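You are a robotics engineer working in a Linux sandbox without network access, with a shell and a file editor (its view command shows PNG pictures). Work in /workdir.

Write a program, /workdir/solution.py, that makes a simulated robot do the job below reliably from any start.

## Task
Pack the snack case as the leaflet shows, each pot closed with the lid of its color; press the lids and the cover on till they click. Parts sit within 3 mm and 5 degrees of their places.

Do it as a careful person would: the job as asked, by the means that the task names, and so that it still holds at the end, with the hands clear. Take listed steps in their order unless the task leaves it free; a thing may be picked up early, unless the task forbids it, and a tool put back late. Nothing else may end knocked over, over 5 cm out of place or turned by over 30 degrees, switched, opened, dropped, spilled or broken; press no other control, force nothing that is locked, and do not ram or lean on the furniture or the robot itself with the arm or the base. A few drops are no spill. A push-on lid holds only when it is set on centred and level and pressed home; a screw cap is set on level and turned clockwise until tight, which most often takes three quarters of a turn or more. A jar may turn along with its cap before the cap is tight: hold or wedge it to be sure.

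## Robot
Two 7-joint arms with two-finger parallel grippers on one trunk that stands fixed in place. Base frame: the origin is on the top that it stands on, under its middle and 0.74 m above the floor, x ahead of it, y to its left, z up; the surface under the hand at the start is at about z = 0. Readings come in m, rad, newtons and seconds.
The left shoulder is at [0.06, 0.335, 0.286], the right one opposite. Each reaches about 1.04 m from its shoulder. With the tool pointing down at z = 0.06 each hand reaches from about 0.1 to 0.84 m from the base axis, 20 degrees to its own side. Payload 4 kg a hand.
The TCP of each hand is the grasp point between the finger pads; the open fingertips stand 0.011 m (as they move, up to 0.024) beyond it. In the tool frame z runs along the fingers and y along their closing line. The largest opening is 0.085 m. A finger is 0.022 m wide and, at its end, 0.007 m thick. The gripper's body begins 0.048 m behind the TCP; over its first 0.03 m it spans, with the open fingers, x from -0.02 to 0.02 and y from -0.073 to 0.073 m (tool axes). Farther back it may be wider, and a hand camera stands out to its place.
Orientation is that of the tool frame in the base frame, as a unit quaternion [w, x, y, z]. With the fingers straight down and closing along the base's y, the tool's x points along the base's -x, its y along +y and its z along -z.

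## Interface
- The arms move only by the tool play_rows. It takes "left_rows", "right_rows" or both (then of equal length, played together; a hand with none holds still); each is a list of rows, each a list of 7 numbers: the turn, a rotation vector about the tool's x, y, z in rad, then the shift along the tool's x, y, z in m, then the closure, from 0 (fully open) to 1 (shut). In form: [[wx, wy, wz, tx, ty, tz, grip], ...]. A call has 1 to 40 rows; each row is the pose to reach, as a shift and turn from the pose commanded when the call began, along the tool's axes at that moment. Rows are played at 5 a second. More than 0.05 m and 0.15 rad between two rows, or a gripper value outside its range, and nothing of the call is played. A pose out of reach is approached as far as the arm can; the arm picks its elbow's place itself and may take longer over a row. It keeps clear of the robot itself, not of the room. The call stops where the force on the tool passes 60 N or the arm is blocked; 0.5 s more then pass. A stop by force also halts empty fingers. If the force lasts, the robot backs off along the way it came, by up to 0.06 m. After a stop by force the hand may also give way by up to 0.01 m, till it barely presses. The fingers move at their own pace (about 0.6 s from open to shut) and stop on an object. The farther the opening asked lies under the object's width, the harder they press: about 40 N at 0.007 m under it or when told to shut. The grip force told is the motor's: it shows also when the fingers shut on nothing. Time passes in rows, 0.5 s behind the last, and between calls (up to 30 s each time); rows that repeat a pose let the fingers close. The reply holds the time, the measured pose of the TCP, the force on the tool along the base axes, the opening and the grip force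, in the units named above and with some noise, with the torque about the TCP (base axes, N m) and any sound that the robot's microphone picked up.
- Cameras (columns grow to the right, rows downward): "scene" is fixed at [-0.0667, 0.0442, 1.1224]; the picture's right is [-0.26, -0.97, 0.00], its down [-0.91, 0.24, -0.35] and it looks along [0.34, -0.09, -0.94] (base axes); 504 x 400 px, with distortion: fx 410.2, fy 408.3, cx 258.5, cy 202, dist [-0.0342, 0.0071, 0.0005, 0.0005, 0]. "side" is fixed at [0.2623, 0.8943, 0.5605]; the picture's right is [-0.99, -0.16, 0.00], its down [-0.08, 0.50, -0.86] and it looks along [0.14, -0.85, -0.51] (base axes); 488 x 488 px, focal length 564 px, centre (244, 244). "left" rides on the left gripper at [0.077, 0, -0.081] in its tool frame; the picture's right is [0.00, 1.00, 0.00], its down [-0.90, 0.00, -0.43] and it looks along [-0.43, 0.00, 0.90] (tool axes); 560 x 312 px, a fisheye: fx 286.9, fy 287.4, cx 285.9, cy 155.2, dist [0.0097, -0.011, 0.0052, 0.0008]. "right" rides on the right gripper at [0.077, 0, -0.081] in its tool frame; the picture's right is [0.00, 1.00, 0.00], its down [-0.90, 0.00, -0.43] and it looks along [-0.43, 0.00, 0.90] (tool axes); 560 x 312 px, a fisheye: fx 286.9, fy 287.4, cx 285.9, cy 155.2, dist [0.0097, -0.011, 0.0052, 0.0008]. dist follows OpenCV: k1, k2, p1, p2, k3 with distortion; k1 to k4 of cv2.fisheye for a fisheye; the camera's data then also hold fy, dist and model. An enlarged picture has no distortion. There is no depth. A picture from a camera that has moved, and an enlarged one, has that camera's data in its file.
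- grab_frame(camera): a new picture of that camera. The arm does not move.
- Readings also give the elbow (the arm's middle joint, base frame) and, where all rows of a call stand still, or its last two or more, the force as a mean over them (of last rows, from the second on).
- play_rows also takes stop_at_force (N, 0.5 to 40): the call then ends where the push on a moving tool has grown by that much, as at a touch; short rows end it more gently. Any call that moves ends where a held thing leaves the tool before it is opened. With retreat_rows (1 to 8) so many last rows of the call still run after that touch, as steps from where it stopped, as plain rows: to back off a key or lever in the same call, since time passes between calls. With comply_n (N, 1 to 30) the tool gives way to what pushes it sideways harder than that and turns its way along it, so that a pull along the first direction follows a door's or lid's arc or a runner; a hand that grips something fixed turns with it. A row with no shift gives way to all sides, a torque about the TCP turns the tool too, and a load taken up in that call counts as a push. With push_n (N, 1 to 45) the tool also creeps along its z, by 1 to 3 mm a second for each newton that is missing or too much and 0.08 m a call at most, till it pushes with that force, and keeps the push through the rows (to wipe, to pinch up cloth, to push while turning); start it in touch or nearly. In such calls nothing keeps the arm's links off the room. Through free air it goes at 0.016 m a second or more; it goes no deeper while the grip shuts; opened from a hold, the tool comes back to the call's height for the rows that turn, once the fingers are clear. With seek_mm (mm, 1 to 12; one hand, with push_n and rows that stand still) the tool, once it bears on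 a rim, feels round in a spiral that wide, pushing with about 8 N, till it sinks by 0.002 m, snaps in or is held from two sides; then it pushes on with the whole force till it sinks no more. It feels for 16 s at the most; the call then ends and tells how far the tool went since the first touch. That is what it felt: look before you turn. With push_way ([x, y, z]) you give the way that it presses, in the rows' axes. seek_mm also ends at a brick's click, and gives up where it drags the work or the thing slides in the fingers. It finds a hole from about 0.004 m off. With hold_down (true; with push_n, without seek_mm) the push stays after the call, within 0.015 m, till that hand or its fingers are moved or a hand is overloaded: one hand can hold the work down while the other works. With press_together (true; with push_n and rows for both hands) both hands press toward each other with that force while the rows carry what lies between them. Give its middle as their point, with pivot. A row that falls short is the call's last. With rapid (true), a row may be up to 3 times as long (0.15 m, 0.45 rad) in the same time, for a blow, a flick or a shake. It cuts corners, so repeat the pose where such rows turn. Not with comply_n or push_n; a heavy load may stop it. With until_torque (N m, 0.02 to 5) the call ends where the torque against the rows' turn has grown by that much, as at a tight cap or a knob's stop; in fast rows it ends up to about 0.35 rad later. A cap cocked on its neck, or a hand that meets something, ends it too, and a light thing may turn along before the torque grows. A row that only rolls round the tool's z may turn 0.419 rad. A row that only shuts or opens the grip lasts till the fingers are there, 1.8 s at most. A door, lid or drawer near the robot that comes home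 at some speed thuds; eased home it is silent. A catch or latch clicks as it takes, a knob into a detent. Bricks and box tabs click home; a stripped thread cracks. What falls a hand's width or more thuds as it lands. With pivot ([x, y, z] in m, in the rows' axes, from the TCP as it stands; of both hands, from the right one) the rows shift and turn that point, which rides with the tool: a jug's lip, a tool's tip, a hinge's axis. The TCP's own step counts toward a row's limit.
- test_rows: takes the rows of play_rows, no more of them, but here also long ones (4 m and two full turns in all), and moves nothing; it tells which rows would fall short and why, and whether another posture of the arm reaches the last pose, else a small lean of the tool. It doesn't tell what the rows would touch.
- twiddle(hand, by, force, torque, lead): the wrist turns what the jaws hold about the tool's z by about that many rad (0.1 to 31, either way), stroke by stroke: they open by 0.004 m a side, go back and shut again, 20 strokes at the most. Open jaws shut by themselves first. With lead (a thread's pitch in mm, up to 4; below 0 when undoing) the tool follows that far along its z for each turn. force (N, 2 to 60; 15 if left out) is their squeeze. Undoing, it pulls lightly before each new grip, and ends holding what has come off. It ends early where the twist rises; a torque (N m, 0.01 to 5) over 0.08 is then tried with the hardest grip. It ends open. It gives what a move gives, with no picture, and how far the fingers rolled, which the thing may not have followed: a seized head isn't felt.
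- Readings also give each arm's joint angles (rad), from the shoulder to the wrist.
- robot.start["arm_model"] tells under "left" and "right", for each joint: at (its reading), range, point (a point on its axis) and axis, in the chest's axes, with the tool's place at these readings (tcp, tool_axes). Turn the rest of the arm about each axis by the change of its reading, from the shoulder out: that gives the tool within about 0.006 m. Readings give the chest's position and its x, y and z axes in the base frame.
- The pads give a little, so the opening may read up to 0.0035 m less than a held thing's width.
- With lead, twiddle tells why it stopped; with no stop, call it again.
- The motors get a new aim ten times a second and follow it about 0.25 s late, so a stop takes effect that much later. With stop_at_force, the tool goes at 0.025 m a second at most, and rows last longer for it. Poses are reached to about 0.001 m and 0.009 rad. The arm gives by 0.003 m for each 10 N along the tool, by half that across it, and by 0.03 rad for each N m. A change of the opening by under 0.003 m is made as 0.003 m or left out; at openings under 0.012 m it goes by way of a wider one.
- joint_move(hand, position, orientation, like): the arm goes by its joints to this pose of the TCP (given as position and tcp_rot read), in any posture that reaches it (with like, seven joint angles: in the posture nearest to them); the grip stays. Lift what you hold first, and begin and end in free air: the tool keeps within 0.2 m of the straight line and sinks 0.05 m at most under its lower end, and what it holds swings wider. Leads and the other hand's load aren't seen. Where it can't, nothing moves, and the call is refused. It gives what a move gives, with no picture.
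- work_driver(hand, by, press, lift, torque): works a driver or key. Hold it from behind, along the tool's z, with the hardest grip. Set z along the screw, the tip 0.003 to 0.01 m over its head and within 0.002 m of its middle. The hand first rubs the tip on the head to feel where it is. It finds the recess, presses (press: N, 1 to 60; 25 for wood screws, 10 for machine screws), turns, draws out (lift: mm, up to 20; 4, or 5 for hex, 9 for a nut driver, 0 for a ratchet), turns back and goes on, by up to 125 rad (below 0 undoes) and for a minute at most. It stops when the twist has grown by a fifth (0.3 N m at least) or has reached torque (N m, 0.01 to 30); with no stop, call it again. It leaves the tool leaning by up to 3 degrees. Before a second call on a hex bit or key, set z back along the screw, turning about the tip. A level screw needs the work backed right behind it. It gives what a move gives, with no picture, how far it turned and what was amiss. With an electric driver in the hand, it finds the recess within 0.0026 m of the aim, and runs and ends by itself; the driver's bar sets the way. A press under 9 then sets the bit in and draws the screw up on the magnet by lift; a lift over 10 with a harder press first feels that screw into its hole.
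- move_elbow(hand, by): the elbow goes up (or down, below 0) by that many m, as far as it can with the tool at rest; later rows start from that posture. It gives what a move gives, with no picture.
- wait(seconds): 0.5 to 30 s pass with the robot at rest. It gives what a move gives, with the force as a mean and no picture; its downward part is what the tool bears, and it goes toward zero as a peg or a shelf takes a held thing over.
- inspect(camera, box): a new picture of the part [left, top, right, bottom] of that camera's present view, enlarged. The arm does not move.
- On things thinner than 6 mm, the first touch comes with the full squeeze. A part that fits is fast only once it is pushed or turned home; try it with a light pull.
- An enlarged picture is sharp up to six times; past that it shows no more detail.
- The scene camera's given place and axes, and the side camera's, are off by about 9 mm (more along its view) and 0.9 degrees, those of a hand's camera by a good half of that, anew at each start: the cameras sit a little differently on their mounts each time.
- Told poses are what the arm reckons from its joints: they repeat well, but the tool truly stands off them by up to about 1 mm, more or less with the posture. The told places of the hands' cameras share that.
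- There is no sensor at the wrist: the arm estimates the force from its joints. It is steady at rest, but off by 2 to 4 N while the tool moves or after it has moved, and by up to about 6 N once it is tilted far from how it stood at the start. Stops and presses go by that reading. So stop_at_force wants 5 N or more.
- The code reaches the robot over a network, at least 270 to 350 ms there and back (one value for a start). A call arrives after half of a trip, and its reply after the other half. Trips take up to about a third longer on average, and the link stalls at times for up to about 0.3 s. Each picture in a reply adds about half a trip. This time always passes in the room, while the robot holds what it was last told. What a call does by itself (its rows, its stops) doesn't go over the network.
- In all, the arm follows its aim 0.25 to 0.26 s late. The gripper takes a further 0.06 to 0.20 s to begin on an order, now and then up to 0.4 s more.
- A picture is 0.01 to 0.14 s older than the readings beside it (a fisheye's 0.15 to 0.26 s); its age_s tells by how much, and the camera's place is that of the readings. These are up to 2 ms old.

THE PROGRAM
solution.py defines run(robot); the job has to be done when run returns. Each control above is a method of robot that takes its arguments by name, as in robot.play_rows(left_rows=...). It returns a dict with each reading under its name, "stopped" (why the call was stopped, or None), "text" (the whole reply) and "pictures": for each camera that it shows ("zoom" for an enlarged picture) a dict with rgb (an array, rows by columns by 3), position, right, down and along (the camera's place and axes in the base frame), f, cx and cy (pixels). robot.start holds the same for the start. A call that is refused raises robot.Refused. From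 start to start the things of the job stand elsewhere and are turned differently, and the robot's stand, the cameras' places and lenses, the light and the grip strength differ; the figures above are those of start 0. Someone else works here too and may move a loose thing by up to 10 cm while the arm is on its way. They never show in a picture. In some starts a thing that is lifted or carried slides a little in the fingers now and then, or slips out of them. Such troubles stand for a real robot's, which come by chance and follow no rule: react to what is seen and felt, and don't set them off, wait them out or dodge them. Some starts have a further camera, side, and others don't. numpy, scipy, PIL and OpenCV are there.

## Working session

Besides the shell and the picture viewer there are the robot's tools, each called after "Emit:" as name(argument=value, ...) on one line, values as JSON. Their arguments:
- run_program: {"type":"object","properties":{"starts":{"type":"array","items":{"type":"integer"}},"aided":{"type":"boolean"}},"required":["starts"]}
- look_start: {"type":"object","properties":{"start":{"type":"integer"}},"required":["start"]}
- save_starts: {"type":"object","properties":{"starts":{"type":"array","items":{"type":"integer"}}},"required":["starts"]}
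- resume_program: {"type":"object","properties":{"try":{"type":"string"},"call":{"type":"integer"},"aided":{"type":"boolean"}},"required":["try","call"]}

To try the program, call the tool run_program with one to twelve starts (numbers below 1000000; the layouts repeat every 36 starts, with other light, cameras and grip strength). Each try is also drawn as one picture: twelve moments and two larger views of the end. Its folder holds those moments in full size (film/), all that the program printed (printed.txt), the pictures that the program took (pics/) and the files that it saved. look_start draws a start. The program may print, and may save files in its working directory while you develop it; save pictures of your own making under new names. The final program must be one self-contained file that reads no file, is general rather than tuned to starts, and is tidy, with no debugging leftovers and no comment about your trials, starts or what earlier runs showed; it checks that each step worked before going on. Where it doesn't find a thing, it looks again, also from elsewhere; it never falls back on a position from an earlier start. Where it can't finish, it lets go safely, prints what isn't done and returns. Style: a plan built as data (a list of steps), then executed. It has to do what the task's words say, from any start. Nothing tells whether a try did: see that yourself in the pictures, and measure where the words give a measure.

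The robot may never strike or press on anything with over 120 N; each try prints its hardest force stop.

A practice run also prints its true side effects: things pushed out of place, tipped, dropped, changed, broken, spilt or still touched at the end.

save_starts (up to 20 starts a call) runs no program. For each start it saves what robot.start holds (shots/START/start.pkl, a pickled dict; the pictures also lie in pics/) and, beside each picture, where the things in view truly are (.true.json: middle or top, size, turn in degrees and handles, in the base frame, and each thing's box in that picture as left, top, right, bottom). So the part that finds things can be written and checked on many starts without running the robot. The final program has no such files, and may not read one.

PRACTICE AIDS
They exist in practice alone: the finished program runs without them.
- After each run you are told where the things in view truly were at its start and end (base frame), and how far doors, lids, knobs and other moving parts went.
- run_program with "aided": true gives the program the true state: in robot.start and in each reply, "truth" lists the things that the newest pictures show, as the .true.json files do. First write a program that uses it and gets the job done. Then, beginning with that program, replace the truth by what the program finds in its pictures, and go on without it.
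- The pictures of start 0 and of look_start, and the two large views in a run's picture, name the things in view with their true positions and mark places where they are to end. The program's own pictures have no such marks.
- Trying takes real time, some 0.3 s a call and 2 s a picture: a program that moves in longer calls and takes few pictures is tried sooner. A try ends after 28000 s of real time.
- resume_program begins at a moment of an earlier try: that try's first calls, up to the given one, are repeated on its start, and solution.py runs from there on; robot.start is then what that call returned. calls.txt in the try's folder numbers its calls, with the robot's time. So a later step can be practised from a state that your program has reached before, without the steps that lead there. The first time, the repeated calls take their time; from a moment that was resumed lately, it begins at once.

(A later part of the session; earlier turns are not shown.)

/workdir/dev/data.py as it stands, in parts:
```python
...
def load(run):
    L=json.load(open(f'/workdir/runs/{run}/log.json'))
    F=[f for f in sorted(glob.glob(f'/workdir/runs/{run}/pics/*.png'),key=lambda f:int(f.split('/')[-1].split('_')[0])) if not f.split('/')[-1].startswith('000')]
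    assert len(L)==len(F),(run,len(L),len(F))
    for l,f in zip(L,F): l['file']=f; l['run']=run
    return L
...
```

```bash
cd /workdir && cp dev/final_051.py solution.py && cp dev/final_051.py dev/cur.py && cat src/f_job.py
```

```text
# ---------------------------------------------------------------------------------
# Packing
# ---------------------------------------------------------------------------------

TRIES = 12          # of one step
CLOSE = 0.002       # a thing is left this near to its seat
SLACK = 0.0006      # more than that, once it has been set right twice
PUSHES = (15, 25, 35, 45)
LAST_PUSH = 0.014   # the arm's give at some 50 N
SAG = 0.15          # an arm that presses down gives outward by this share of what it gives upward


def stray(thing, where, seat):
    """How far a thing's ends lie from where its seat has them: level, and in height."""
    ends = np.outer((-1, 1), (0 if is_round(thing) else thing.size[0] / 2, 0, 0))
    misses = min((apply(where, ends) - apply(seat, way) for way in (ends, ends[::-1])), key=np.linalg.norm)
    return np.linalg.norm(misses[:, :2], axis=1).max(), np.abs(misses[:, 2]).max()


def has_slid(thing, view, before, now):
    """Whether a held thing has surely moved; along its ray a camera judges less well."""
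    middle = middle_of(thing, before)
    slide, ray = middle_of(thing, now) - middle, unit(middle - view.eye)
    return (np.linalg.norm(np.cross(slide, ray)) > 0.0012 or abs(slide @ ray) > 0.0045
            or tilt_of(inverse(before) @ now) > 0.07)


class Packer(Scene):
    """Carries out the steps of the plan."""

    def __init__(self, robot):
        super().__init__(robot)
        self.closed = set()     # the lids and the cover that have clicked
        self.turn = np.eye(4)   # of the chosen seat from the step's own; None to set the load aside
        self.slack = 0.0
        self.tried = []         # tool poses at which a grasp has come to nothing

    def holder(self):
        return next((arm for arm in self.arms if arm.load), None)

    def seat(self, step):
        return self.world[step.support] @ upright(step.seat, step.turn)

    def in_effect(self, step):
        """A closed pot is known and handled by its lid."""
        lid = LIDS.get(step.thing.colour)
        if step.thing.kind == "pot" and lid in self.closed:
            return Step(lid, CASE, (*step.seat[:2], FLOOR + LID_SEAT))
        return step

    def sits(self, step):
        if step.thing not in self.world or step.support not in self.world:
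            return False
        where = self.world[step.thing]
        level, height = stray(step.thing, where, self.seat(step))
        return level < CLOSE + (0.001 if step.clicks else self.slack) and height < 0.005 and is_upright(where)

    def is_done(self, step):
        return step.thing in self.closed if step.clicks else self.sits(self.in_effect(step))

    def carry_out(self, step):
        """Work at a step till it is seen to be done, whatever state it is in."""
        troubles = []
        for attempt in range(TRIES):
            self.slack = SLACK * min(attempt / 2, 1)
            try:
                self.find_missing()
                self.advance(self.in_effect(step))
            except Setback as setback:
                print(f"{step.thing.name}: {setback}")
                self.regroup()
                if troubles.count(str(setback)) >= (1 if step.thing in SMALL_THINGS else 2):
                    self.turn = None
                troubles.append(str(setback))
                if isinstance(setback, NotFound) and troubles.count(str(setback)) > 2:
                    break
            if self.is_done(step):
                return
        raise Setback(f"the {step.thing.name} would not go into its place")

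    def advance(self, step):
        if not self.holder() and not self.sits(step):
            self.take(step)
        if self.holder() and not can_stand(self.holder().grip):
            self.hand_over(self.holder(), step)
        if self.holder() and self.turn is None:
            self.set_aside(self.holder())
        elif self.holder():
            self.put(self.holder(), step)
        if step.clicks and step.thing not in self.closed and self.sits(step):
            self.press(step)

    def regroup(self):
        """After a setback: note what has left the fingers, and raise the hands."""
        for arm in self.arms:
            if arm.load and not arm.holds():
                self.missing[arm.load] = arm.trail[0] @ arm.grip
                arm.load = None
            if arm.tool[2, 3] < 0.11 and not arm.glide(shifted(arm.tool, UP * (0.12 - arm.tool[2, 3]))):
                arm.glide(shifted(arm.tool, (0.04, 0, 0.04)), stop_at_force=8)     # away from the robot's body

    # Taking

    def seats(self, step):
        return equal_seats(step.thing, self.seat(step))

    def beneath(self, step):
        """The pot beside which the fingers have to pass when they hold its lid."""
        return [POTS[step.thing.colour]] if step.thing.kind == "lid" else []

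    def choices(self, step):
        """The grasps to try, each with its gap: those that bring a thing to its seat come first."""
        thing, where = step.thing, self.world[step.thing]
        solids, small = self.solids(thing, *self.beneath(step)), thing in SMALL_THINGS
        aims = [self.seats(step), []][:1 + small] if is_upright(where) else [[]]
        for seats, gap in [*itertools.product(aims, STYLES[thing.kind].gaps), ([], TIGHT_GAP)]:
            fit_for_use = [grasp for grasp in grasps(thing, where, seats, solids, gap)
                           if not (small and seats and grasp.cost > AWKWARD)
                           and not any(same_pose(where @ inverse(grasp.grip), tool, 0.005, 0.3) for tool in self.tried)]
            for arm in sorted(self.arms, key=lambda arm: bool(fit_for_use) and arm.hand != fit_for_use[0].hand):
                yield from [(arm, grasp, gap) for grasp in fit_for_use if grasp.hand == arm.hand][:10]

    def adopt(self, grasp, step):
        self.turn = None if grasp.seat is None else inverse(self.seat(step)) @ grasp.seat

    def approach(self, step):
        """Choose a grasp, and bring its hand over the thing."""
        for arm, grasp, gap in self.choices(step):
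            self.park(self.other(arm))
            arm.opening = width_in(step.thing, grasp.grip) + 2 * gap
            tool = self.world[step.thing] @ inverse(grasp.grip)
            path = arm.route(shifted(tool, UP * HOVER), self.obstacles(arm), then=[tool])
            if path:
                self.tried.append(tool)
                arm.follow(path)
                self.tried.pop()
                self.adopt(grasp, step)
                return arm, grasp.grip
        self.make_room(step.thing)
        raise Setback("no hand could take it where it lay")

    def take(self, step):
        thing, planned = step.thing, self.world[step.thing]
        arm, grip = self.approach(step)
        self.measure(thing, arm.look(), 0.004 if thing.kind == "divider" else 0.012)
        if stray(thing, self.world[thing], planned)[0] > 0.007:
            raise Setback("it has shifted")
        tool = self.world[thing] @ inverse(grip)
        self.tried.append(tool)
        arm.play(paced([arm.tool, shifted(tool, UP * HOVER * 0.8), tool], 0.01, 0.1), stop_at_force=8)
        self.measure(thing, arm.look(), 0.004)
        off = (inverse(arm.tool) @ self.world[thing] - grip)[:3, 3]
        if np.linalg.norm(off) > 0.003 or not arm.clasp(thing, shifted(grip, off)):
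            arm.glide(shifted(tool, UP * HOVER))
            self.lose(thing)
        self.tried.pop()
        del self.world[thing]
        if self.turn is None and thing not in SMALL_THINGS and can_stand(arm.grip):
            for grasp in with_seats(arm.hand, thing, arm.grip[None], np.zeros(1), self.seats(step), self.solids()):
                self.adopt(grasp, step)
        lift = UP * max(STYLES[thing.kind].carry - corners_of(thing, arm.held)[:, 2].min(), 0.03)
        under_post = clearance(arm.balls(), [arm.tool], ROBOT_SOLIDS[:3])[0] < 0.012
        self.move(arm, shifted(arm.tool, lift + 0.03 * under_post * unit(arm.held[:3, 3] * (1, 1, 0))))

    def make_room(self, thing):
        """Take out what sits in the cell into which a thing has fallen, or else shift the thing."""
        fallen = thing in self.contents() and middle_of(thing, self.world[thing])[2] < FLOOR + LID_SEAT
        for step in map(self.in_effect, PLAN if fallen else ()):
            if (step.thing is not thing and step.thing in SMALL_THINGS and step.support is CASE and self.sits(step)
                    and distance(self.world[thing], self.seat(step)) < CELL * 0.6):
                self.take(step)
                self.set_aside(self.holder())
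                self.doubt(thing)
                return
        self.nudge(thing)

    def nudge(self, thing):
        """Draw a thing under the shut fingertips to where there is more room for them."""
        middle = middle_of(thing, self.world[thing])
        goals = self.free_places(thing, middle)[:1]
        if thing in self.contents() and thing in SMALL_THINGS:
            cells = np.array(list(itertools.product((-COLUMN, 0, COLUMN), (-ROW, ROW), [0])))
            off_the_walls = 0.003 * (thing.kind == "lid") * np.sign(cells)      # they are higher than the dividers
            goals = apply(self.world[CASE], cells - off_the_walls)
        way = (min(goals, key=lambda goal: math.dist(goal, middle)) - middle) * (1, 1, 0)
        above = corners_of(thing, self.world[thing])[:, 2].max() - middle[2] + 0.025
        angles = np.array(list(itertools.product(np.arange(24) * math.pi / 12, (0, 0.2, -0.2, 0.4, -0.4))))
        tools = np.array([tool_pose(middle, *angle) @ pose(-UP * tip_reach(0)) for angle in angles])
        self.tried = []
        self.doubt(thing)
        for arm in self.arms[::1 if middle[1] > 0 else -1]:
            self.park(self.other(arm))
            arm.opening = 0.0
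            tool = self.go_to_best(arm, tools, 4 * np.abs(angles[:, 1]), above)
            if tool is not None:
                arm.glide(shifted(tool, -UP * 0.008), 0.004, stop_at_force=6)
                goal = shifted(arm.tool, unit(way) * min(np.linalg.norm(way), 0.04))
                arm.play([arm.tool] * 3 + paced([arm.tool, goal], 0.002, 0.1) + [goal], push_n=6)
                arm.glide(shifted(arm.tool, UP * HOVER), 0.004)
                return

    # Turning over

    def hand_over(self, giver, step):
        """Turn the load right way up by passing it to the other hand."""
        thing, taker = giver.load, self.other(giver)
        self.park(taker)
        taker.opening = grip_width(thing) + 2 * PASSING_GAP
        seats = [] if thing in SMALL_THINGS else self.seats(step)
        for grasp in receiving_grasps(giver, taker, seats, self.solids())[:3]:
            between = giver.grip @ inverse(grasp.grip)
            for tool in meetings(giver, taker, between, self.solids())[:2]:
                with self.swung(giver, [tool]) as there:
                    with self.swung(taker, [tool @ between @ BACK, tool @ between] if there else []) as met:
                        if met and self.pass_load(giver, taker, grasp.grip):
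                            self.adopt(grasp, step)
                            return

    @contextlib.contextmanager
    def swung(self, arm, tools):
        """Have a hand at the first of some poses at the meeting place for a while, if it can reach them all."""
        path = tools and arm.route(station(arm, tools[0]), self.obstacles(arm), then=tools)
        if not path:
            yield False
            return
        arm.follow(path)
        try:
            arm.follow(tools[:1])
            yield True
        finally:
            arm.play(paced([arm.tool, tools[0] @ BACK, station(arm, tools[0])], 0.02, 0.1))

    def pass_load(self, giver, taker, grip):
        thing = giver.load
        giver.check_hold()
        blocks = [block for arm in self.arms for block in finger_blocks(arm.tool, arm.width)]
        sighting = fit(thing, [giver.look(), taker.look()], giver.held, (0.008, 0.001, 0.008, 0.05, 0.2, 0.03),
                       blocks, giver.tool[:3, :3])
        if sighting.score > SEEN:
            giver.grip = flattened(thing, inverse(giver.tool) @ sighting.where)
        tool = giver.held @ inverse(grip)
        taker.glide(tool @ BACK)
        passed = taker.glide(tool, 0.005, stop_at_force=8) and taker.clasp(thing, grip)
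        if passed:
            giver.release(PASSING_GAP)
            giver.glide(giver.tool @ BACK, 0.01)
        return passed

    # Putting

    def move(self, arm, goal, step=0.02, **options):
        """Go straight with a load; tells whether the tool got there."""
        arrived = arm.glide(goal, step, **options)
        arm.check_hold()
        return arrived

    def let_go(self, arm, where):
        """Leave the load at a pose, and raise the hand."""
        self.world[arm.load] = where
        arm.release(STYLES[arm.load.kind].gaps[1])
        arm.glide(shifted(arm.tool, UP * HOVER))

    def set_aside(self, arm):
        """Set the load down where it can be taken with ease; upright, if the grip allows."""
        thing = arm.load
        self.park(self.other(arm))
        stance = np.eye(4) if can_stand(arm.grip) else tool_pose((0, 0, 0)) @ arm.grip
        corners = corners_of(thing, stance)
        stance = shifted(stance, (*-corners.mean(0)[:2], -corners[:, 2].min()))
        spots = self.free_places(thing, arm.held[:3, 3])
        tools = np.array([upright(spot, yaw) @ stance @ inverse(arm.grip)
                          for spot in spots for yaw in np.arange(12) * math.pi / 6])
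        tool = self.go_to_best(arm, tools, np.arange(len(tools)) / len(tools), above=0.04)
        if tool is None:
            raise Setback("there is no room to set it down")
        self.move(arm, shifted(tool, -UP * 0.005), 0.004, stop_at_force=6)
        self.let_go(arm, tool @ arm.grip)
        self.doubt(thing)

    def over_seat(self, arm, step, height):
        """The tool pose that holds the load so high over its seat."""
        return shifted(self.seat(step) @ self.turn, UP * height) @ inverse(arm.grip)

    def post_watcher(self, arm):
        """Set the other hand's camera to see the load along the line on which the fingers close; or None."""
        def cost_of(tool):
            eye = (tool @ watcher.camera)[:3, 3]
            seen = in_sight(eye, outline(arm.load, arm.held, eye)[0], blocks).sum()
            return 3 * abs(math.cos(tool_angles(tool)[0] - tool_angles(arm.tool)[0])) if seen > 12 else math.inf

        watcher, blocks = self.other(arm), arm.blocks() + blocks_in(self.world)
        return watcher if self.aim_camera(watcher, (*arm.held[:2, 3], 0.065), 0.32, -0.35, cost_of) else None

    def measure_load(self, arm, step, watcher, suspect=False):
        """Renew the grip and the seat from what the cameras show."""
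        thing, held, view = arm.load, arm.held, arm.look()
        high = held[2, 3] > STYLES[thing.kind].carry - 0.01
        if high or watcher:
            self.measure_case(view, blocks_of(thing, held), needed=high)
        if high and step.support is not CASE:
            support = self.sight(step.support, view, 0.008, blocks_of(thing, held))
            if support.score > FOUND and support.points > 40:
                self.world[step.support] = support.where
        blocks, axes = blocks_in(self.world), arm.tool[:3, :3]
        if watcher:
            own = fit(thing, [view], held, (0, 0.001, 0, 0, 0, 0.006), blocks, axes)
            seen = self.watch(arm, watcher, own.where if own.score > SEEN else held)
            if seen is None:
                raise Setback("it does not show in the fingers")
            arm.grip = inverse(arm.tool) @ seen
            return
        own = refit(thing, view, held, SLIDES, blocks, axes)
        own = own.where if own.score > SEEN else held
        if suspect or has_slid(thing, view, held, own):
            self.check_grip(arm, inverse(arm.tool) @ own)

    def check_grip(self, arm, likely):
        """Show the load to the other hand's camera; if that cannot see it, go by the likely grip."""
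        rise = STYLES[arm.load.kind].carry - arm.held[2, 3]
        if rise > 0.01:
            self.move(arm, shifted(arm.tool, UP * rise))
        seen = self.watch(arm, self.post_watcher(arm), arm.held)
        grip = likely if seen is None else inverse(arm.tool) @ seen
        if not same_pose(grip, arm.grip, 0.0015, 0.06):
            arm.grip = grip

    def watch(self, arm, watcher, held):
        """Where the watcher sees the load, going by the case in the same view; or None."""
        if watcher is None:
            return None
        view = watcher.look(zoom=True)
        case = self.sight_case(view, arm.blocks() + blocks_of(arm.load, held), height_spread=0.001)
        if case is not None:
            view.camera = self.world[CASE] @ inverse(case) @ view.camera
        sighting = refit(arm.load, view, held, (0.014, 0, 0.014, 0, 0.28, 0),
                         arm.blocks() + blocks_in(self.world), arm.tool[:3, :3])
        return sighting.where if sighting.score > SEEN and sighting.points > 15 else None

    def bring_over(self, arm, step):
        """Carry the load over its seat; turned another way if there is no path to the chosen one."""
        seat, solids = self.seat(step), self.solids(*self.beneath(step))
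        turns = inverse(seat) @ np.array(self.seats(step))
        costs = ease(arm.hand, seat @ turns @ inverse(arm.grip), leaving_balls(step.thing), solids)
        for turn in [self.turn, *turns[np.argsort(costs)[:min(6, np.isfinite(costs).sum())]]]:
            self.turn = turn
            goal = self.over_seat(arm, step, STYLES[step.thing.kind].carry - seat[2, 3])
            path = arm.route(goal, self.obstacles(arm))
            if path:
                return arm.follow(path)
        self.park(self.other(arm))
        raise Setback("there is no clear way to its seat")

    def put(self, arm, step):
        thing, style = step.thing, STYLES[step.thing.kind]
        self.bring_over(arm, step)
        watcher = self.post_watcher(arm) if style.watched else None
        self.measure_load(arm, step, watcher)
        clicks = arm.clicks
        for _ in range(4):
            self.line_up(arm, step, watcher)
            depth = 0.003 if thing.kind == "divider" else 0.0 if step.clicks else 0.0015
            self.move(arm, self.over_seat(arm, step, -depth), 0.003, stop_at_force=6)
            if arm.clicks > clicks or self.has_settled(arm, step):
                break
            self.move(arm, shifted(arm.tool, UP * max(0.004, self.seat(step)[2, 3] + style.clear - arm.held[2, 3])))
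            self.measure_load(arm, step, watcher, suspect=True)
            if thing.kind == "divider" and abs(arm.held[2, 0]) > 0.015:    # the end that was caught is pushed up
                self.turn = self.turn @ pose((-math.copysign(0.0007, arm.held[2, 0]), 0, 0))
        else:
            if thing in SMALL_THINGS:
                self.turn = None
            raise Setback("it does not settle in its seat")
        height = self.seat(step)[2, 3] + LOOSE * step.clicks
        self.let_go(arm, upright((*arm.held[:2, 3], height), yaw_of(arm.held)))
        if step.clicks and arm.clicks > clicks:
            self.note_click(step)
        self.check(arm, step)

    def line_up(self, arm, step, watcher):
        """Bring the load to just over its seat."""
        style = STYLES[step.thing.kind]
        for _ in range(3):
            height = max(arm.held[2, 3] - self.seat(step)[2, 3], style.clear)
            goal = self.over_seat(arm, step, style.clear)
            path = paced([arm.tool, self.over_seat(arm, step, height), goal], 0.005, 0.05)
            if not arm.play(path + [goal], stop_at_force=6):
                raise Setback("something is in its way")
            arm.settle(goal)
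            if not (style.watched or step.clicks):
                return
            self.measure_load(arm, step, watcher)
            level, height = stray(step.thing, arm.held, self.seat(step) @ self.turn)
            if level < 0.0008 and abs(height - style.clear) < 0.0025:
                return

    def has_settled(self, arm, step):
        """Whether the load has come down all the way, and on its seat."""
        above = arm.held[2, 3] - self.seat(step)[2, 3] - LOOSE * step.clicks
        if step.thing.kind == "divider" and clearance(hand_balls(arm.width), [arm.tool], self.solids())[0] < 0.002:
            return above < 0.028    # the fingers are held up; it slides down its grooves once they open
        if STYLES[step.thing.kind].watched or above > 0.009:
            return above < 0.003
        level = upright((0, 0, 0), tool_angles(arm.tool)[0])[:3, :3]
        sighting = refit(step.thing, arm.look(), shifted(arm.held, -UP * above), (0.014, 0.002, 0, 0, 0, 0),
                         blocks_in(self.world), level)
        if sighting.score < 0.8 * SEEN and sighting.points > 30:
            return False
        arm.grip = inverse(arm.tool) @ sighting.where
        if stray(step.thing, arm.held, self.seat(step))[0] > 0.0025:
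            return False
        if not step.clicks:
            arm.settle(self.over_seat(arm, step, 0.0003))
        return True

    def check(self, arm, step):
        """See where a thing has come to rest."""
        thing, view = step.thing, arm.look()
        self.measure_case(view)
        if thing.kind == "divider":
            sighting = fit(thing, [view], self.seat(step), (0, 0.004, 0, 0, 0, 0.02), blocks_in(self.world, thing),
                           self.seat(step)[:3, :3])
            if sighting.score < SEEN or stray(thing, sighting.where, self.seat(step))[0] > 0.003:
                self.lose(thing)
            self.world[thing] = self.seat(step)
        else:
            self.measure(thing, view, 0.008 if thing is COVER else 0.015)

    # Pressing

    def press(self, step):
        """Press a lid or the cover home with the shut fingers."""
        thing = step.thing
        arm = min(self.arms, key=lambda arm: distance(arm.tool, self.world[thing]))
        top = self.seat(step)[:3, 3] + UP * (thing.size[2] + tip_reach(0))
        top[:2] = self.world[thing][:2, 3]
        yaw, lean = tool_angles(arm.tool)
        tools = [tool_pose(top, yaw, way) for way in (0, lean / 2, lean)]
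        tool = next((tool for tool in tools if posture(arm.hand, [tool])[0][0] > 0.003), tools[-1])
        arm.opening = 0.0
        arm.travel(shifted(tool, UP * 0.02), self.obstacles(arm))
        arm.glide(shifted(tool, UP * 0.002), 0.004, stop_at_force=6)
        clicks = arm.clicks
        way = unit(SAG * unit((SHOULDERS[arm.hand] - top) * (1, 1, 0)) - UP)
        for force in PUSHES:
            arm.play([arm.aim] * 5, push_n=force, push_way=(way @ arm.tool[:3, :3]).tolist())
            if arm.clicks > clicks:
                break
        else:
            arm.glide(shifted(arm.tool, way * LAST_PUSH), 0.002)
        arm.glide(shifted(arm.aim, -way * 0.04), 0.01)      # the same way back, so as not to drag the thing
        arm.opening = 0.06
        arm.glide(shifted(tool, UP * (HOVER - 0.02)))
        if arm.clicks > clicks:
            self.note_click(step)
        self.check(arm, step)
        if arm.clicks == clicks:
            self.take(step)

    def note_click(self, step):
        self.closed.add(step.thing)
        self.world[step.thing] = upright((*self.world[step.thing][:2, 3], self.seat(step)[2, 3]),
                                         yaw_of(self.world[step.thing]))
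        if step.support is not CASE:
            del self.world[step.support]

    # Beginning and end

    def review(self, steps):
        """Look at the packed case once more, closely at what seems amiss, and put that right."""
        view = self.look_over(self.world[CASE][:3, 3], lean=0.25)
        for thing in self.contents().keys() & SMALL_THINGS if view else ():
            self.measure_case(view, needed=False)
            sighting = self.sight(thing, view, 0.006)
            if sighting.score < SEEN or stray(thing, sighting.where, self.world[thing])[0] > 0.0025:
                with contextlib.suppress(Setback):
                    self.look_closely(thing)
        for step in steps:
            self.slack = SLACK
            if not self.is_done(step):
                self.carry_out(step)

    def look_closely(self, thing):
        view = self.look_over(self.world[thing][:3, 3], span=0.2, lean=0.2)
        if view:
            self.measure_case(view, needed=False)
            self.measure(thing, view, 0.015)

    def clear_hands(self):
        """Set down what is still held, and bring both hands away."""
        self.regroup()
        with contextlib.suppress(Setback):
            if self.holder():
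                self.set_aside(self.holder())
        arm = self.holder()
        if arm:
            arm.glide(shifted(arm.tool, -UP * arm.held[2, 3]), 0.004, stop_at_force=6)
            self.let_go(arm, arm.held)
        for arm in self.arms:
            with contextlib.suppress(Setback):
                self.park(arm)


def run(robot):
    packer = Packer(robot)
    done = 0
    try:
        packer.survey()
        for step in PLAN:
            if step.thing is COVER:
                packer.review(PLAN[:done])
            packer.carry_out(step)
            done += 1
    except (Setback, robot.Refused) as trouble:
        print(f"Stopped: {trouble}.")
    packer.clear_hands()
    for step in PLAN[done:]:
        print(f"Not done: the {step.thing.name} is not in its place.")
```

```bash
cd /workdir && cat src/a_base.py && cat dev/fin.py
```

```text
"""Pack the snack case as its leaflet shows.

The plan is a list of steps.  For each step a part is found by its colours, measured
by fitting its outline in the hand cameras, gripped, measured again in the fingers,
set into its seat by feel, and checked in a last picture.

Poses are 4 x 4 matrices in the base frame.  A thing's origin is the middle of its
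underside, with x along its long side.  Lengths are in metres, angles in radians.
"""
import contextlib
import functools
import itertools
import math
from dataclasses import dataclass

import cv2
import numpy as np
from scipy import linalg, ndimage
from scipy.spatial.transform import Rotation

# ---------------------------------------------------------------------------------
# The things and the plan
# ---------------------------------------------------------------------------------


@dataclass(frozen=True)
class Thing:
    name: str
    kind: str
    size: tuple
    colour: str
    rounding: float = 0.0   # of its edges
    brittle: bool = False   # it is gripped as lightly as will hold it


CASE = Thing("snack case", "case", (0.246, 0.166, 0.056), "teal", 0.001)
TRAYS = [Thing("snack tray", "tray", (0.28, 0.28, 0.012), "white", 0.002),
         Thing("divider tray", "tray", (0.28, 0.32, 0.012), "white", 0.002)]
RACK = Thing("rack", "rack", (0.14, 0.11, 0.025), "brown")
LEAFLET = Thing("leaflet", "leaflet", (0.42, 0.153, 0.265), "white")
COVER = Thing("cover", "cover", (0.253, 0.173, 0.030), "teal", 0.003)
LONG_DIVIDER = Thing("long divider", "divider", (0.238, 0.003, 0.042), "orange")
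SHORT_DIVIDERS = [Thing(f"{order} short divider", "divider", (0.158, 0.003, 0.042), "orange")
                  for order in ("first", "second")]
POTS = {colour: Thing(f"{colour} pot", "pot", (0.042, 0.042, 0.036), colour)
        for colour in ("blue", "yellow", "red")}
LIDS = {colour: Thing(f"{colour} lid", "lid", (0.049, 0.049, 0.011), colour) for colour in POTS}
OAT_BITE = Thing("oat bite pack", "pack", (0.054, 0.030, 0.020), "brown", 0.0025)
CRACKERS = Thing("cracker pack", "pack", (0.046, 0.042, 0.030), "cream", 0.0025, brittle=True)
RAISINS = Thing("raisin box", "pack", (0.050, 0.036, 0.022), "purple", 0.0006)
DIVIDERS = [LONG_DIVIDER, *SHORT_DIVIDERS]
SMALL_THINGS = [*POTS.values(), *LIDS.values(), OAT_BITE, CRACKERS, RAISINS]

WALL = 0.003
FLOOR = 0.006        # inside of the case
TRAY_FLOOR = 0.005
RACK_FLOOR = 0.009
CELL = 0.08         # from one short divider to the other
COLUMN, ROW = 0.0804, 0.0404    # from the middle of the case to the middles of the cells
LID_SEAT = 0.029     # underside of a closed lid over the underside of its pot
COVER_SEAT = 0.048   # underside of the closed cover over the underside of the case
LOOSE = 0.002        # a lid or the cover lies this much higher before it clicks
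HANDLE = (0.060, 0.016, 0.018)


@dataclass(frozen=True)
class Step:
    """Put a thing on its support: x runs to the robot's right, y away from the label."""
    thing: Thing
    support: Thing
    seat: tuple
    turn: float = 0.0
    clicks: bool = False


PLAN = [
    Step(LONG_DIVIDER, CASE, (0, 0, FLOOR)),
    Step(SHORT_DIVIDERS[0], CASE, (-CELL / 2, 0, FLOOR), math.pi / 2),
    Step(SHORT_DIVIDERS[1], CASE, (CELL / 2, 0, FLOOR), math.pi / 2),
    Step(POTS["blue"], CASE, (COLUMN, ROW, FLOOR)),
    Step(POTS["yellow"], CASE, (0, -ROW, FLOOR)),
    Step(POTS["red"], CASE, (-COLUMN, ROW, FLOOR)),
    Step(LIDS["blue"], POTS["blue"], (0, 0, LID_SEAT), clicks=True),
    Step(LIDS["yellow"], POTS["yellow"], (0, 0, LID_SEAT), clicks=True),
    Step(LIDS["red"], POTS["red"], (0, 0, LID_SEAT), clicks=True),
    Step(OAT_BITE, CASE, (COLUMN, -ROW, FLOOR)),
    Step(CRACKERS, CASE, (0, ROW, FLOOR)),
    Step(RAISINS, CASE, (-COLUMN, -ROW, FLOOR)),
    Step(COVER, CASE, (0, 0, COVER_SEAT), clicks=True),
]


class Setback(Exception):
    """A move or a check went wrong; the step may be tried again."""


class NotFound(Setback):
    """A search of the whole table was in vain."""


# ---------------------------------------------------------------------------------
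# Poses
# ---------------------------------------------------------------------------------

UP = np.array([0.0, 0.0, 1.0])


def pose(position=(0, 0, 0), turn=(0, 0, 0)):
    """A pose from a position and a rotation vector."""
    matrix = np.eye(4)
    matrix[:3, :3] = cv2.Rodrigues(np.asarray(turn, float))[0]
    matrix[:3, 3] = position
    return matrix


def upright(position, yaw=0.0):
    return pose(position, (0, 0, yaw))


def tool_pose(position, yaw=0.0, lean=0.0):
    """Fingers down, the camera trailing the heading `yaw`; a lean over 0 raises the camera."""
    return upright(position, yaw) @ pose(turn=(0, math.pi + lean, 0))


def tool_angles(tool):
    """The yaw and lean of a tool pose."""
    return math.atan2(-tool[0, 1], tool[1, 1]), math.atan2(tool[2, 0], -tool[2, 2])


def shifted(matrix, shift):
    return pose(shift) @ matrix


def inverse(matrix):
    return np.linalg.inv(matrix)


def apply(matrix, points):
    """Points moved by a pose, or by each of a stack of poses."""
    return np.asarray(points) @ np.swapaxes(matrix[..., :3, :3], -1, -2) + matrix[..., None, :3, 3]


def yaw_of(matrix):
    return math.atan2(matrix[1, 0], matrix[0, 0])


def tilt_of(matrix):
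    return math.acos(np.clip(matrix[2, 2], -1, 1))


def is_upright(matrix):
    return tilt_of(matrix) < 0.01


def turn_of(matrix):
    return Rotation.from_matrix(matrix[:3, :3]).as_rotvec()


def wrap(angle, period=2 * math.pi):
    return (angle + period / 2) % period - period / 2


def distance(one, other):
    """The level distance between two poses."""
    return float(np.linalg.norm(one[:2, 3] - other[:2, 3]))


def same_pose(one, other, shift, turn):
    between = inverse(one) @ other
    return np.linalg.norm(between[:3, 3]) < shift and np.linalg.norm(turn_of(between)) < turn


def turn_between(one, other):
    """The shortest turn from one unit vector to another."""
    return unit(np.cross(one, other)) * math.acos(np.clip(np.dot(one, other), -1, 1))


def turned(matrix, turn, pivot):
    """A pose turned about a point, both given in its own frame."""
    return matrix @ pose(pivot, turn) @ pose(-np.asarray(pivot))


def unit(vectors):
    return vectors / np.maximum(np.linalg.norm(vectors, axis=-1, keepdims=True), 1e-12)


"""fin.py RUNS: true end errors in the case frame, averaged over all pictures after the last change."""
from rp import *
def final(d):
    L=pickle.load(open(d+'/rec.pkl','rb')); last={}
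    for n,k,r in L:
        if isinstance(r,dict):
            T=r.get('truth') or []; c=[o for o in T if o['name']=='snack case']
            if c:
                C=M.true_pose(c[0],M.CASE)
                for o in T:
                    th=M.TRUE_NAMES.get(o['name'])
                    if th and th.kind in('pot','lid','pack','cover'): last[th]=(M.inverse(C)@M.true_pose(o,th),o['tilt'])
    return last
if __name__=='__main__':
    E=[]
    for d in sorted(sum((glob.glob('/workdir/runs/'+a) for a in sys.argv[1:]),[])):
        last=final(d); out=''
        for st in M.PLAN[3:]:
            if st.thing not in last: out+=' ?'; continue
            w,tilt=last[st.thing]; seat=np.array(st.seat)+([s.seat for s in M.PLAN if s.thing is st.support] or [np.zeros(3)])[0]
            e=1000*(w[:3,3]-seat); y=0 if M.is_round(st.thing) else abs(np.degrees(M.wrap(M.yaw_of(w),np.pi)))
            if st.thing.kind=='lid': out+=' L' if abs(e[2])<1.1 and np.hypot(*e[:2])<5 else ' --'
            elif np.linalg.norm(e)<6 and tilt<4: out+=f" {np.hypot(*e[:2]):.1f}"+(f"/{y:.0f}" if y>2 else '')+('^' if e[2]>1.1 else ''); E.append(e[:2])
            else: out+=' --'
        print(os.path.basename(d),out)
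    print('mean',np.mean(E,0),'sd',np.std(E,0).round(2).tolist())
```

```bash
cd /workdir && cat dev/rp.py dev/tw.py | head -90; cat src/e_scene.py
```

```text
"""Replay a recorded try: replay(run, until, hook, live=False)"""
import sys,glob,os,pickle,json,io,contextlib,types,cv2,numpy as np
sys.path.insert(0,'/workdir/dev'); from mont import mont
np.set_printoptions(suppress=True,precision=1,linewidth=200)
class Stop(BaseException): pass
class Replay:
    class Refused(Exception): pass
    def __init__(s,run,until):
        s.d=glob.glob(f'/workdir/runs/{run}')[0]; s.L=pickle.load(open(s.d+'/rec.pkl','rb')); s.i=0; s.until=until; s.start=s.L[0][2]
        s.files=sorted([f for f in glob.glob(s.d+'/pics/*.png') if not os.path.basename(f).startswith('000')],key=lambda f:int(os.path.basename(f).split('_')[0])); s.k=0
    def __getattr__(s,name):
        def call(**k):
            s.i+=1
            if s.i>s.until or s.i>=len(s.L): raise Stop
            n,_,r=s.L[s.i]
            if n!=name: print('DIVERGED at',s.i,n,name,file=sys.stderr); raise Stop
            if isinstance(r,str): raise s.Refused(r)
            if r.get('pictures'):
                r=dict(r,pictures={c:dict(p,rgb=cv2.imread(s.files[s.k])[...,::-1].copy()) for c,p in r['pictures'].items()}); s.k+=1
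            return r
        return call
def module(path):
    m=types.ModuleType('sol'); sys.modules['sol']=m; exec(compile(open(path).read(),path,'exec'),m.__dict__); return m
def current():
    m=types.ModuleType('cur'); sys.modules['cur']=m
    exec(''.join(open(f).read() for f in sorted(glob.glob('/workdir/src/*.py')))+open('/workdir/dev/tw.py').read(),m.__dict__); return m
def fits(run,until=10**9):
    """All fits of a try, with plain data: cached."""
    d=glob.glob(f'/workdir/runs/{run}')[0]; c=d+'/fits.pkl'
    if os.path.exists(c): return pickle.load(open(c,'rb'))
    R=Replay(run,until); m=module(R.d+'/solution.py'); F=[]
    init=m.View.__init__
    def vinit(self,picture,mount,gains,blocks): init(self,picture,mount,gains,blocks); self.src=dict(file=R.files[[i for i,f in enumerate(KEYS) if f is picture['rgb']][0]],pic={k:v for k,v in picture.items() if k!='rgb'},gains=gains,blocks=blocks)
    KEYS=[]; pic=m.Arm.picture
    def apic(self,*a,**k): p=pic(self,*a,**k); KEYS.append(p['rgb']); return p
    m.View.__init__=vinit; m.Arm.picture=apic
    def hook(s,thing,views,guess,spread,blocks=(),axes=np.eye(3),riders=()):
        F.append(dict(n=R.i,by='/'.join(sys._getframe(j).f_code.co_name for j in range(2,7)),thing=thing.name,views=[dict(v.src,camera=v.camera.copy()) for v in views],guess=guess,spread=spread,blocks=list(blocks),axes=axes,riders=[(t.name,p) for t,p in riders],where=s.where,score=s.score,points=s.points,truth=m.REC.T))
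    m.FITHOOK=hook
    try:
        with contextlib.redirect_stdout(io.StringIO()): m.run(R)
    except Stop: pass
    pickle.dump(F,open(c,'wb')); return F
M=current(); BYNAME={t.name:t for t in [M.CASE,M.RACK,M.LEAFLET,M.COVER,*M.TRAYS,*M.DIVIDERS,*M.SMALL_THINGS]}
def view(v):
    V=M.View(dict(v['pic'],rgb=cv2.imread(v['file'])[...,::-1]),np.eye(4),v['gains'],v['blocks']); V.camera=v['camera']; return V
def refit(f,**k):
    a=dict(guess=f['guess'],spread=f['spread'],blocks=f['blocks'],axes=f['axes'],riders=[(BYNAME[n],p) for n,p in f['riders']]); a.update(k)
    return M.fit(BYNAME[f['thing']],[view(v) for v in f['views']],**a)
def draw(fs,sc=2,crop=None,wheres=None):
    V=view(fs[0]['views'][0]); im=cv2.resize((V.rgb[...,::-1]*255).astype(np.uint8),None,fx=sc,fy=sc,interpolation=cv2.INTER_CUBIC)
    for j,f in enumerate(fs):
        V=view(f['views'][0]); w0=wheres[j] if wheres else f['where']
        for th,w in [(BYNAME[f['thing']],w0)]+[(BYNAME[n],w0@p) for n,p in f['riders']]:
            P,t,o,c,_=M.outline(th,w,V.eye); seen=V.sees(P,f['blocks'])
            for uv,s,k in zip((V.project(P)+0.5)*sc-0.5,seen,c):
                if np.abs(uv).max()<3000 and s: cv2.circle(im,(int(uv[0]*16),int(uv[1]*16)),12,(0,255,0) if k else (255,0,255),-1,cv2.LINE_AA,4)
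    if crop: im=im[crop[1]*sc:crop[3]*sc,crop[0]*sc:crop[2]*sc].copy()
    cv2.putText(im,f"{fs[0]['n']} "+' '.join(f"{f['score']:.2f}" for f in fs),(4,14),0,0.5,(0,0,255),1); return im
def true(f,th=None):
    th=th or BYNAME[f['thing']]; c=[o for o in f['truth'] if M.TRUE_NAMES.get(o['name']) is th or (o['name']=='short divider' and th in M.SHORT_DIVIDERS)]
    return min((M.true_pose(o,th) for o in c),key=lambda p:M.distance(p,f['where'])) if c else None
TRAY=TRAYS[0]
TRUE_NAMES={'snack case':CASE,'leaflet':LEAFLET,'snack case cover':COVER,'long divider':LONG_DIVIDER,'raisin box':RAISINS,'mini cracker pack':CRACKERS,'oat bite pack':OAT_BITE}
for _c in POTS: TRUE_NAMES[f'{_c} dip pot']=POTS[_c]; TRUE_NAMES[f'{_c} dip pot lid']=LIDS[_c]
def true_pose(o,th): return upright([*o['centre'][:2],o['centre'][2]-th.size[2]/2],math.radians(o['yaw']))
def true_world(T):
    W={}
    for o in T:
        th=TRUE_NAMES.get(o['name'])
        if o['name']=='white tray':
            th=TRAYS[o['size'][1]>0.3]; W[th]=upright([*o['centre'][:2],0],math.radians(o['yaw'])); continue
        if th: W[th]=true_pose(o,th)
        if th is LEAFLET: W[th]=W[th]@pose((0,-0.02,0))
    sh=sorted([o for o in T if o['name']=='short divider'],key=lambda o:-o['centre'][0])
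    for th,o in zip(SHORT_DIVIDERS,sh): W[th]=true_pose(o,th)
    return W
# ---------------------------------------------------------------------------------
# Knowing where things are
# ---------------------------------------------------------------------------------

LOOKOUTS = [(0.36, 0.58), (0.43, 0.35), (0.38, 0.10)]     # of the left hand; the right one's are mirrored
SEARCH_SPOTS = [(x, side * y) for x, y in ((0.4, 0.0), (0.2, 0.15), (0.4, 0.3), (0.15, 0.45), (0.6, 0.4), (0.35, 0.6))
                for side in (1, -1)]
TABLE_EDGE = -0.09      # farther back, the cameras see the floor
SOLID = prism(radius=2.0, top=0.08)     # stands for all low things that are not found yet


class Scene:
    """The two arms, and where their cameras have seen the things."""

    def __init__(self, robot):
        self.arms = [Arm(robot, hand) for hand in SHOULDERS]
        self.world = {}
        self.missing = {}   # things that are gone, with the places where they were last

    def other(self, arm):
        return self.arms[arm is self.arms[0]]

    def solids(self, *but):
        return np.vstack([solids_of(thing, where) for thing, where in self.world.items() if thing not in but]
                         or [SOLID])

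    def obstacles(self, arm):
        """All that an arm has to keep clear of on its way."""
        return np.vstack([self.solids(), ROBOT_SOLIDS, SIDE_WALL, self.other(arm).solids()])

    def contents(self):
        """The things in and on the case, with their poses in its frame."""
        case = self.world[CASE]
        return {thing: inverse(case) @ where for thing, where in self.world.items()
                if thing.kind in STYLES and outside(CASE, case, where[None, :3, 3])[0] < 0}

    def move_case(self, where):
        self.world.update({thing: where @ place for thing, place in self.contents().items()})
        self.world[CASE] = where

    def park(self, arm):
        """Bring an arm out of the way; the other one goes first if it bars the way."""
        if distance(arm.tool, arm.rest) > 0.02:
            other = self.other(arm)
            if not other.load and not arm.route(arm.rest, self.obstacles(arm)):
                other.travel(other.rest, self.obstacles(other))
            arm.travel(arm.rest, self.obstacles(arm))

    def doubt(self, thing):
        """Have a thing looked for anew before the work goes on."""
        self.missing[thing] = self.world[thing] if thing is CASE else self.world.pop(thing)

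    def lose(self, thing):
        self.doubt(thing)
        raise Setback(f"the {thing.name} is not where it was")

    def go_to_best(self, arm, tools, costs, above=0.0):
        """Bring a hand to, or over, the easiest of some tool poses; returns that pose or None."""
        solids = self.obstacles(arm)
        costs = costs + ease(arm.hand, tools, hand_balls(max(arm.opening, arm.width)), solids)
        for tool in tools[np.argsort(costs)[:min(40, np.isfinite(costs).sum())]]:
            path = arm.route(shifted(tool, UP * above), solids, then=[tool])
            if path:
                arm.follow(path)
                return tool
        return None

    def aim_camera(self, arm, target, span, lean, cost_of):
        """Bring a hand's camera to look at a point from about `span` away; tells whether it got there."""
        sight = unit(arm.camera[:3, 2] - 0.1 * arm.camera[:3, 1])
        ways = np.array(list(itertools.product(np.arange(24) * math.pi / 12, np.arange(-3, 4) * 0.15, (1, 1.2))))
        tools = np.array([tool_pose(target, yaw, lean + off) @ pose(-arm.camera[:3, 3] - farther * span * sight)
                          for yaw, off, farther in ways])
        costs = np.linalg.norm(tools[:, :3, 3] - SHOULDERS[arm.hand], axis=1) + 2 * np.abs(ways[:, 1]) + ways[:, 2]
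        if not arm.load:
            arm.opening = FULL_OPENING
        return self.go_to_best(arm, tools, 2 * costs + [cost_of(tool) for tool in tools]) is not None

    def look_over(self, spot, span=0.3, lean=-0.05, shun=()):
        """A view on a place by the hand on its side, from none of the headings to shun; or None."""
        def cost_of(tool):
            return sum(4 * math.exp(-(wrap(tool_angles(tool)[0] - heading) / 0.8) ** 2) for heading in shun)

        for arm in self.arms[::1 if spot[1] > 0 else -1]:
            self.park(self.other(arm))
            if self.aim_camera(arm, (*spot[:2], 0.02), span, lean, cost_of):
                return arm.look()
        return None

    def survey(self):
        """Look the table over with both hands, calibrate their cameras and find all things."""
        for arm in self.arms:
            arm.unwind()
        self.park(self.arms[1])
        views = []
        for arm in self.arms:
            views += self.calibrated(arm, self.sweep(arm))
            self.park(arm)
        self.move_case(fit(CASE, views, self.world[CASE], (0.004, 0.004, 0, 0, 0, 0.02)).where)
        self.find_leaflet(views)
        for thing in DIVIDERS:
            self.find(thing, views)
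        middle = np.mean([self.world[divider][:2, 3] for divider in DIVIDERS], axis=0)
        self.world[RACK] = upright((*middle, 0), yaw_of(self.world[LONG_DIVIDER]))
        self.spot(TRAYS[1], views, np.linalg.norm(MAP[..., :2] - middle, axis=-1) < 0.14)
        self.spot(TRAYS[0], views)
        for thing in [COVER, *SMALL_THINGS]:
            self.find(thing, views)

    def sweep(self, arm):
        """Views of a hand's side of the table."""
        shots = []
        for x, y in LOOKOUTS:
            arm.travel(tool_pose((x, arm.side * y, 0.27), -arm.side * math.pi / 2), self.obstacles(arm))
            shots.append((arm.picture(), finger_blocks(arm.tool, arm.width)))
        arm.gains = white_balance([picture for picture, _ in shots])
        return [View(picture, arm.mount, arm.gains, blocks) for picture, blocks in shots]

    def calibrated(self, arm, views):
        """The views and more from around the case, with the camera's true seat worked out from them."""
        if CASE not in self.world:
            if not self.spot(CASE, views, least=0.05):
                self.search(CASE, SEARCH_SPOTS, views)
            self.find_leaflet(views)
        for spread in (0.08, 0.15, 0.3):
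            around = self.circle_case(arm)
            self.spot(CASE, around, np.linalg.norm(MAP - self.world[CASE][:3, 3], axis=-1) < spread, least=0.02)
            arm.mount, self.world[CASE] = calibrate(views + around, self.world[CASE])
            if fit(CASE, views + around, self.world[CASE], (0.001, 0.001, 0, 0, 0, 0)).score > 2 * FOUND:
                return views + around
        raise Setback(f"the {arm.hand} camera's views of the case do not agree")

    def circle_case(self, arm):
        """Views of the case from over its middle, a quarter turn apart."""
        middle, views = self.world[CASE][:3, 3], []
        heading = math.atan2(*(middle - SHOULDERS[arm.hand])[1::-1])
        tools = [tool_pose(middle + 0.14 * UP, heading + (quarter + 0.5) * math.pi / 2) for quarter in range(4)]
        for index in np.argsort(posture(arm.hand, tools)[1])[::-1 if arm.twist > math.pi else 1]:
            path = arm.route(tools[index], self.obstacles(arm))
            if path:
                arm.follow(path)
                views.append(arm.look())
        return views

    def find_leaflet(self, views):
        """The leaflet stands behind the case and faces the robot."""
        blocks = blocks_in(self.world, LEAFLET)
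        where = upright(self.world[CASE][:3, 3] + (0.26, 0, 0), -math.pi / 2)
        for spread in (0.06, 0.015):
            where = fit(LEAFLET, views, where, (spread, spread, 0, 0, 0, spread), blocks).where
        self.world[LEAFLET] = where

    def spot(self, thing, views, area=True, least=FOUND):
        """Note the place of an upright thing if the views show it; of a loose part, two of them have to."""
        moved_along = self.contents() if thing is CASE and CASE in self.world else ()
        others = {other: where for other, where in self.world.items() if other not in moved_along}
        found = [one.where for one in candidates(thing, views, others, area) if one.score > least and one.points > 30]
        if not found or (thing.kind in STYLES and
                         sum(view.share_of(thing, found[0], blocks_in(others, thing)) > 0.6 for view in views) < 2):
            return False
        if thing is CASE and CASE in self.world:
            self.move_case(found[0])
        self.world[thing] = found[0]
        return True

    def find(self, thing, views):
        """Find a thing that has not been touched; where the views leave a doubt, look again."""
        if not self.spot(thing, views):
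            likeliest = [sighting.where[:2, 3] for sighting in candidates(thing, views, self.world)[:1]]
            self.search(thing, likeliest + SEARCH_SPOTS, views)

    def has_room(self, thing, where):
        """Whether a thing can lie at a pose without being sunk in the table or in something else."""
        core = np.array([[*middle_of(thing, where), min(thing.size) / 2 - (0.009 if thing.kind == "lid" else 0.004)]])
        if thing is COVER and tilt_of(where) > 0.5:
            return False
        return core[0, 2] > core[0, 3] and clearance(core, [np.eye(4)], self.solids(thing))[0] > 0

    def views_around(self, thing, where):
        """Views on a place from three sides; on a divider not from its ends."""
        views, headings = [], [yaw_of(where), yaw_of(where) + math.pi] if thing.kind == "divider" else []
        for _ in range(3):
            view = self.look_over(where[:3, 3], 0.3 if thing is CASE else 0.22, shun=headings)
            if view and all(math.dist(view.eye, other.eye) > 0.03 for other in views):
                views.append(view)
                headings.append(math.atan2(*(where[:3, 3] - view.eye)[1::-1]))
        return views

    def make_out(self, thing, views, near, expected):
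        """The pose in which the views show a thing near a place, or None; most likely it stands upright."""
        area = np.linalg.norm(MAP[..., :2] - near[:2, 3], axis=-1) < 0.13
        hints = candidates(thing, views, self.world, area)[:2]
        groups = [[]] if hints else []
        if thing in self.missing:
            groups += [[patch.where] for patch in patches(thing, views, self.world, area)]
        if expected:
            groups.append([shifted(near, (x, y, 0)) for x, y in itertools.product((0, -0.025, 0.025), repeat=2)])
        best = Sighting(None, SURE, 0)
        for spots in groups:
            gaps = gaps_between(np.zeros((1, 4)), spots or [near], self.solids()).min(1)
            heights = np.arange(0.005, min(self.solids()[gaps < thing.size[0] / 2, 6].max(initial=0.006), 0.06), 0.02)
            sighting = lying_anyhow(thing, views, self.world, spots, heights, hints)
            if sighting.score > best.score and self.has_room(thing, sighting.where):
                best = sighting
                if best.score > SURE * (1.15 if is_upright(best.where) else 1.5):
                    break
        return best.where

    def examine(self, thing, where, expected):
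        """Look closely at a place, and note how a thing lies there; tells whether it does."""
        for _ in range(2):
            views = self.views_around(thing, where)
            if thing is CASE or len(views) < 2:
                return self.spot(thing, views)
            self.measure_case(views[0], needed=False)
            looked_at, where = where, self.make_out(thing, views, where, expected)
            if where is None:
                return False
            if distance(where, looked_at) < 0.05:
                break
        self.world[thing] = where
        return True

    def search(self, thing, spots, views=()):
        """Look at one spot after the other, and examine ever fainter patches of a thing's colour, till it is found."""
        unexamined = MAP[..., 0] > TABLE_EDGE
        for spot, least in zip(spots, np.linspace(0.25, 0, len(spots))):
            with contextlib.suppress(Setback):
                views = [*views, *filter(None, [self.look_over(np.array(spot))])]
                if thing not in self.missing and self.spot(thing, views):
                    return
                others = {other: where for other, where in self.world.items() if other is not thing}
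                for _ in range(2):
                    for patch in patches(thing, views, others, unexamined)[:1]:
                        if patch.score > least:
                            unexamined &= np.linalg.norm(MAP[..., :2] - patch.where[:2, 3], axis=-1) > 0.04
                            if self.examine(thing, patch.where, expected=False):
                                return
        raise NotFound(f"the {thing.name} is nowhere to be seen")

    def find_missing(self):
        for thing, last in list(self.missing.items()):
            if not self.examine(thing, last, expected=True):
                self.search(thing, [last[:2, 3], *sorted(SEARCH_SPOTS, key=lambda spot: math.dist(spot, last[:2, 3]))])
            del self.missing[thing]

    def free_places(self, thing, near):
        """Places on the table or the snack tray with room for a thing, the nearest first."""
        spots = MAP[::6, ::6].reshape(-1, 3)
        spots = spots[(np.abs(spots[:, 0] - 0.4) < 0.13) & (np.abs(spots[:, 1]) < 0.6)]
        room = clearance(np.zeros((1, 4)), [pose(spot) for spot in spots], self.solids())
        for other in self.world.keys() & (CASE, TRAYS[1]):
            room = np.minimum(room, outside(other, self.world[other], spots))
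        costs = np.linalg.norm(spots - near, axis=1) + 30 * np.maximum(thing.size[0] / 2 + 0.045 - room, 0)
        return [spot + UP * floor_at(self.world, spot) for spot in spots[np.argsort(costs)[:40]]]

    def sight(self, thing, view, reach, blocks=(), turning=1.0):
        """Fit a thing near its known pose."""
        where = self.world[thing]
        turn = 0 if is_round(thing) and is_upright(where) else turning * min(0.3, 2 * reach / thing.size[0])
        return refit(thing, view, where, (reach, reach, 0, 0, 0, turn), [*blocks_in(self.world, thing), *blocks])

    def measure(self, thing, view, reach):
        """Renew the pose of a thing that has to be in view."""
        sighting = self.sight(thing, view, reach, turning=0.2 if thing is COVER and reach < 0.01 else 1.0)
        if sighting.score < SEEN:
            self.lose(thing)
        self.world[thing] = sighting.where

    def sight_case(self, view, blocks=(), height_spread=0.0):
        """Where a view shows the case, going also by the dividers in it; or None."""
        riders = [(thing, place) for thing, place in self.contents().items() if thing.kind == "divider"]
        sighting = refit(CASE, view, self.world[CASE], (0.012, 0.012, height_spread, 0, 0, 0.06),
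                         [*blocks_in(self.world), *blocks], riders=riders)
        return sighting.where if sighting.score > FOUND and sighting.points > 50 else None

    def measure_case(self, view, blocks=(), needed=True):
        where = self.sight_case(view, blocks)
        if where is not None:
            self.move_case(where)
        elif needed:
            self.lose(CASE)
```

```bash
cd /workdir/dev && python3 fin.py '052_*' && python3 - <<'E'
import pickle,glob
d=pickle.load(open(sorted(glob.glob('/workdir/runs/052_*/scan.pkl'))[0],'rb'))
print(d['notes'][5][6][:3]); print(len(d['views']), d['views'][0][1].keys())
E
```

```text
052_start122  0.6 0.6 1.5 L L L 0.8 0.4 1.7 0.0
052_start124  0.7 0.4 1.3 L L L 2.5 1.3 0.3 0.0
052_start130  1.0 1.4 1.0 L L L 2.3 0.9 1.3 0.0
052_start131  1.5 0.7 0.1 L L L 2.2 0.8 0.7 0.0
052_start134  1.5 0.4 0.7 L L L 0.7 0.6 0.8 0.0
052_start136  1.0 1.7 2.1 L L L 0.1 0.7 1.2 0.0
052_start137  0.8 1.1 1.6 L L L 0.7 1.2 0.7 0.0
052_start138  2.3 0.8 0.3 L L L 1.2 1.5 2.0 0.0
052_start139  0.6 1.1 0.8 L L L 1.5 0.6 0.7 0.0
052_start142  0.3 2.0 2.0 L L L 1.6 0.3 0.8 0.0
052_start143  0.8 1.2 0.7 L L L 2.7 1.2 0.8 0.0
052_start145  0.6 0.7 1.0 L L L 0.8 0.7 0.6 0.0
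mean [-0.1 -0.2] sd [0.72, 0.83]
[{'name': 'snack case', 'centre': [0.325, -0.028, 0.028], 'size': [0.246, 0.166, 0.056], 'yaw': -90.0, 'tilt': 0, 'foot_top_z': [0.0, 0.056]}, {'name': 'long divider', 'centre': [0.324, -0.028, 0.027], 'size': [0.238, 0.003, 0.042], 'yaw': -90.0, 'tilt': 0, 'foot_top_z': [0.006, 0.048]}, {'name': 'short divider', 'centre': [0.324, 0.012, 0.027], 'size': [0.158, 0.003, 0.042], 'yaw': 0.0, 'tilt': 0, 'foot_top_z': [0.006, 0.048]}]
8 dict_keys(['told', 'camera', 'focal', 'centre', 'fisheye', 'rgb', 'blocks'])
```

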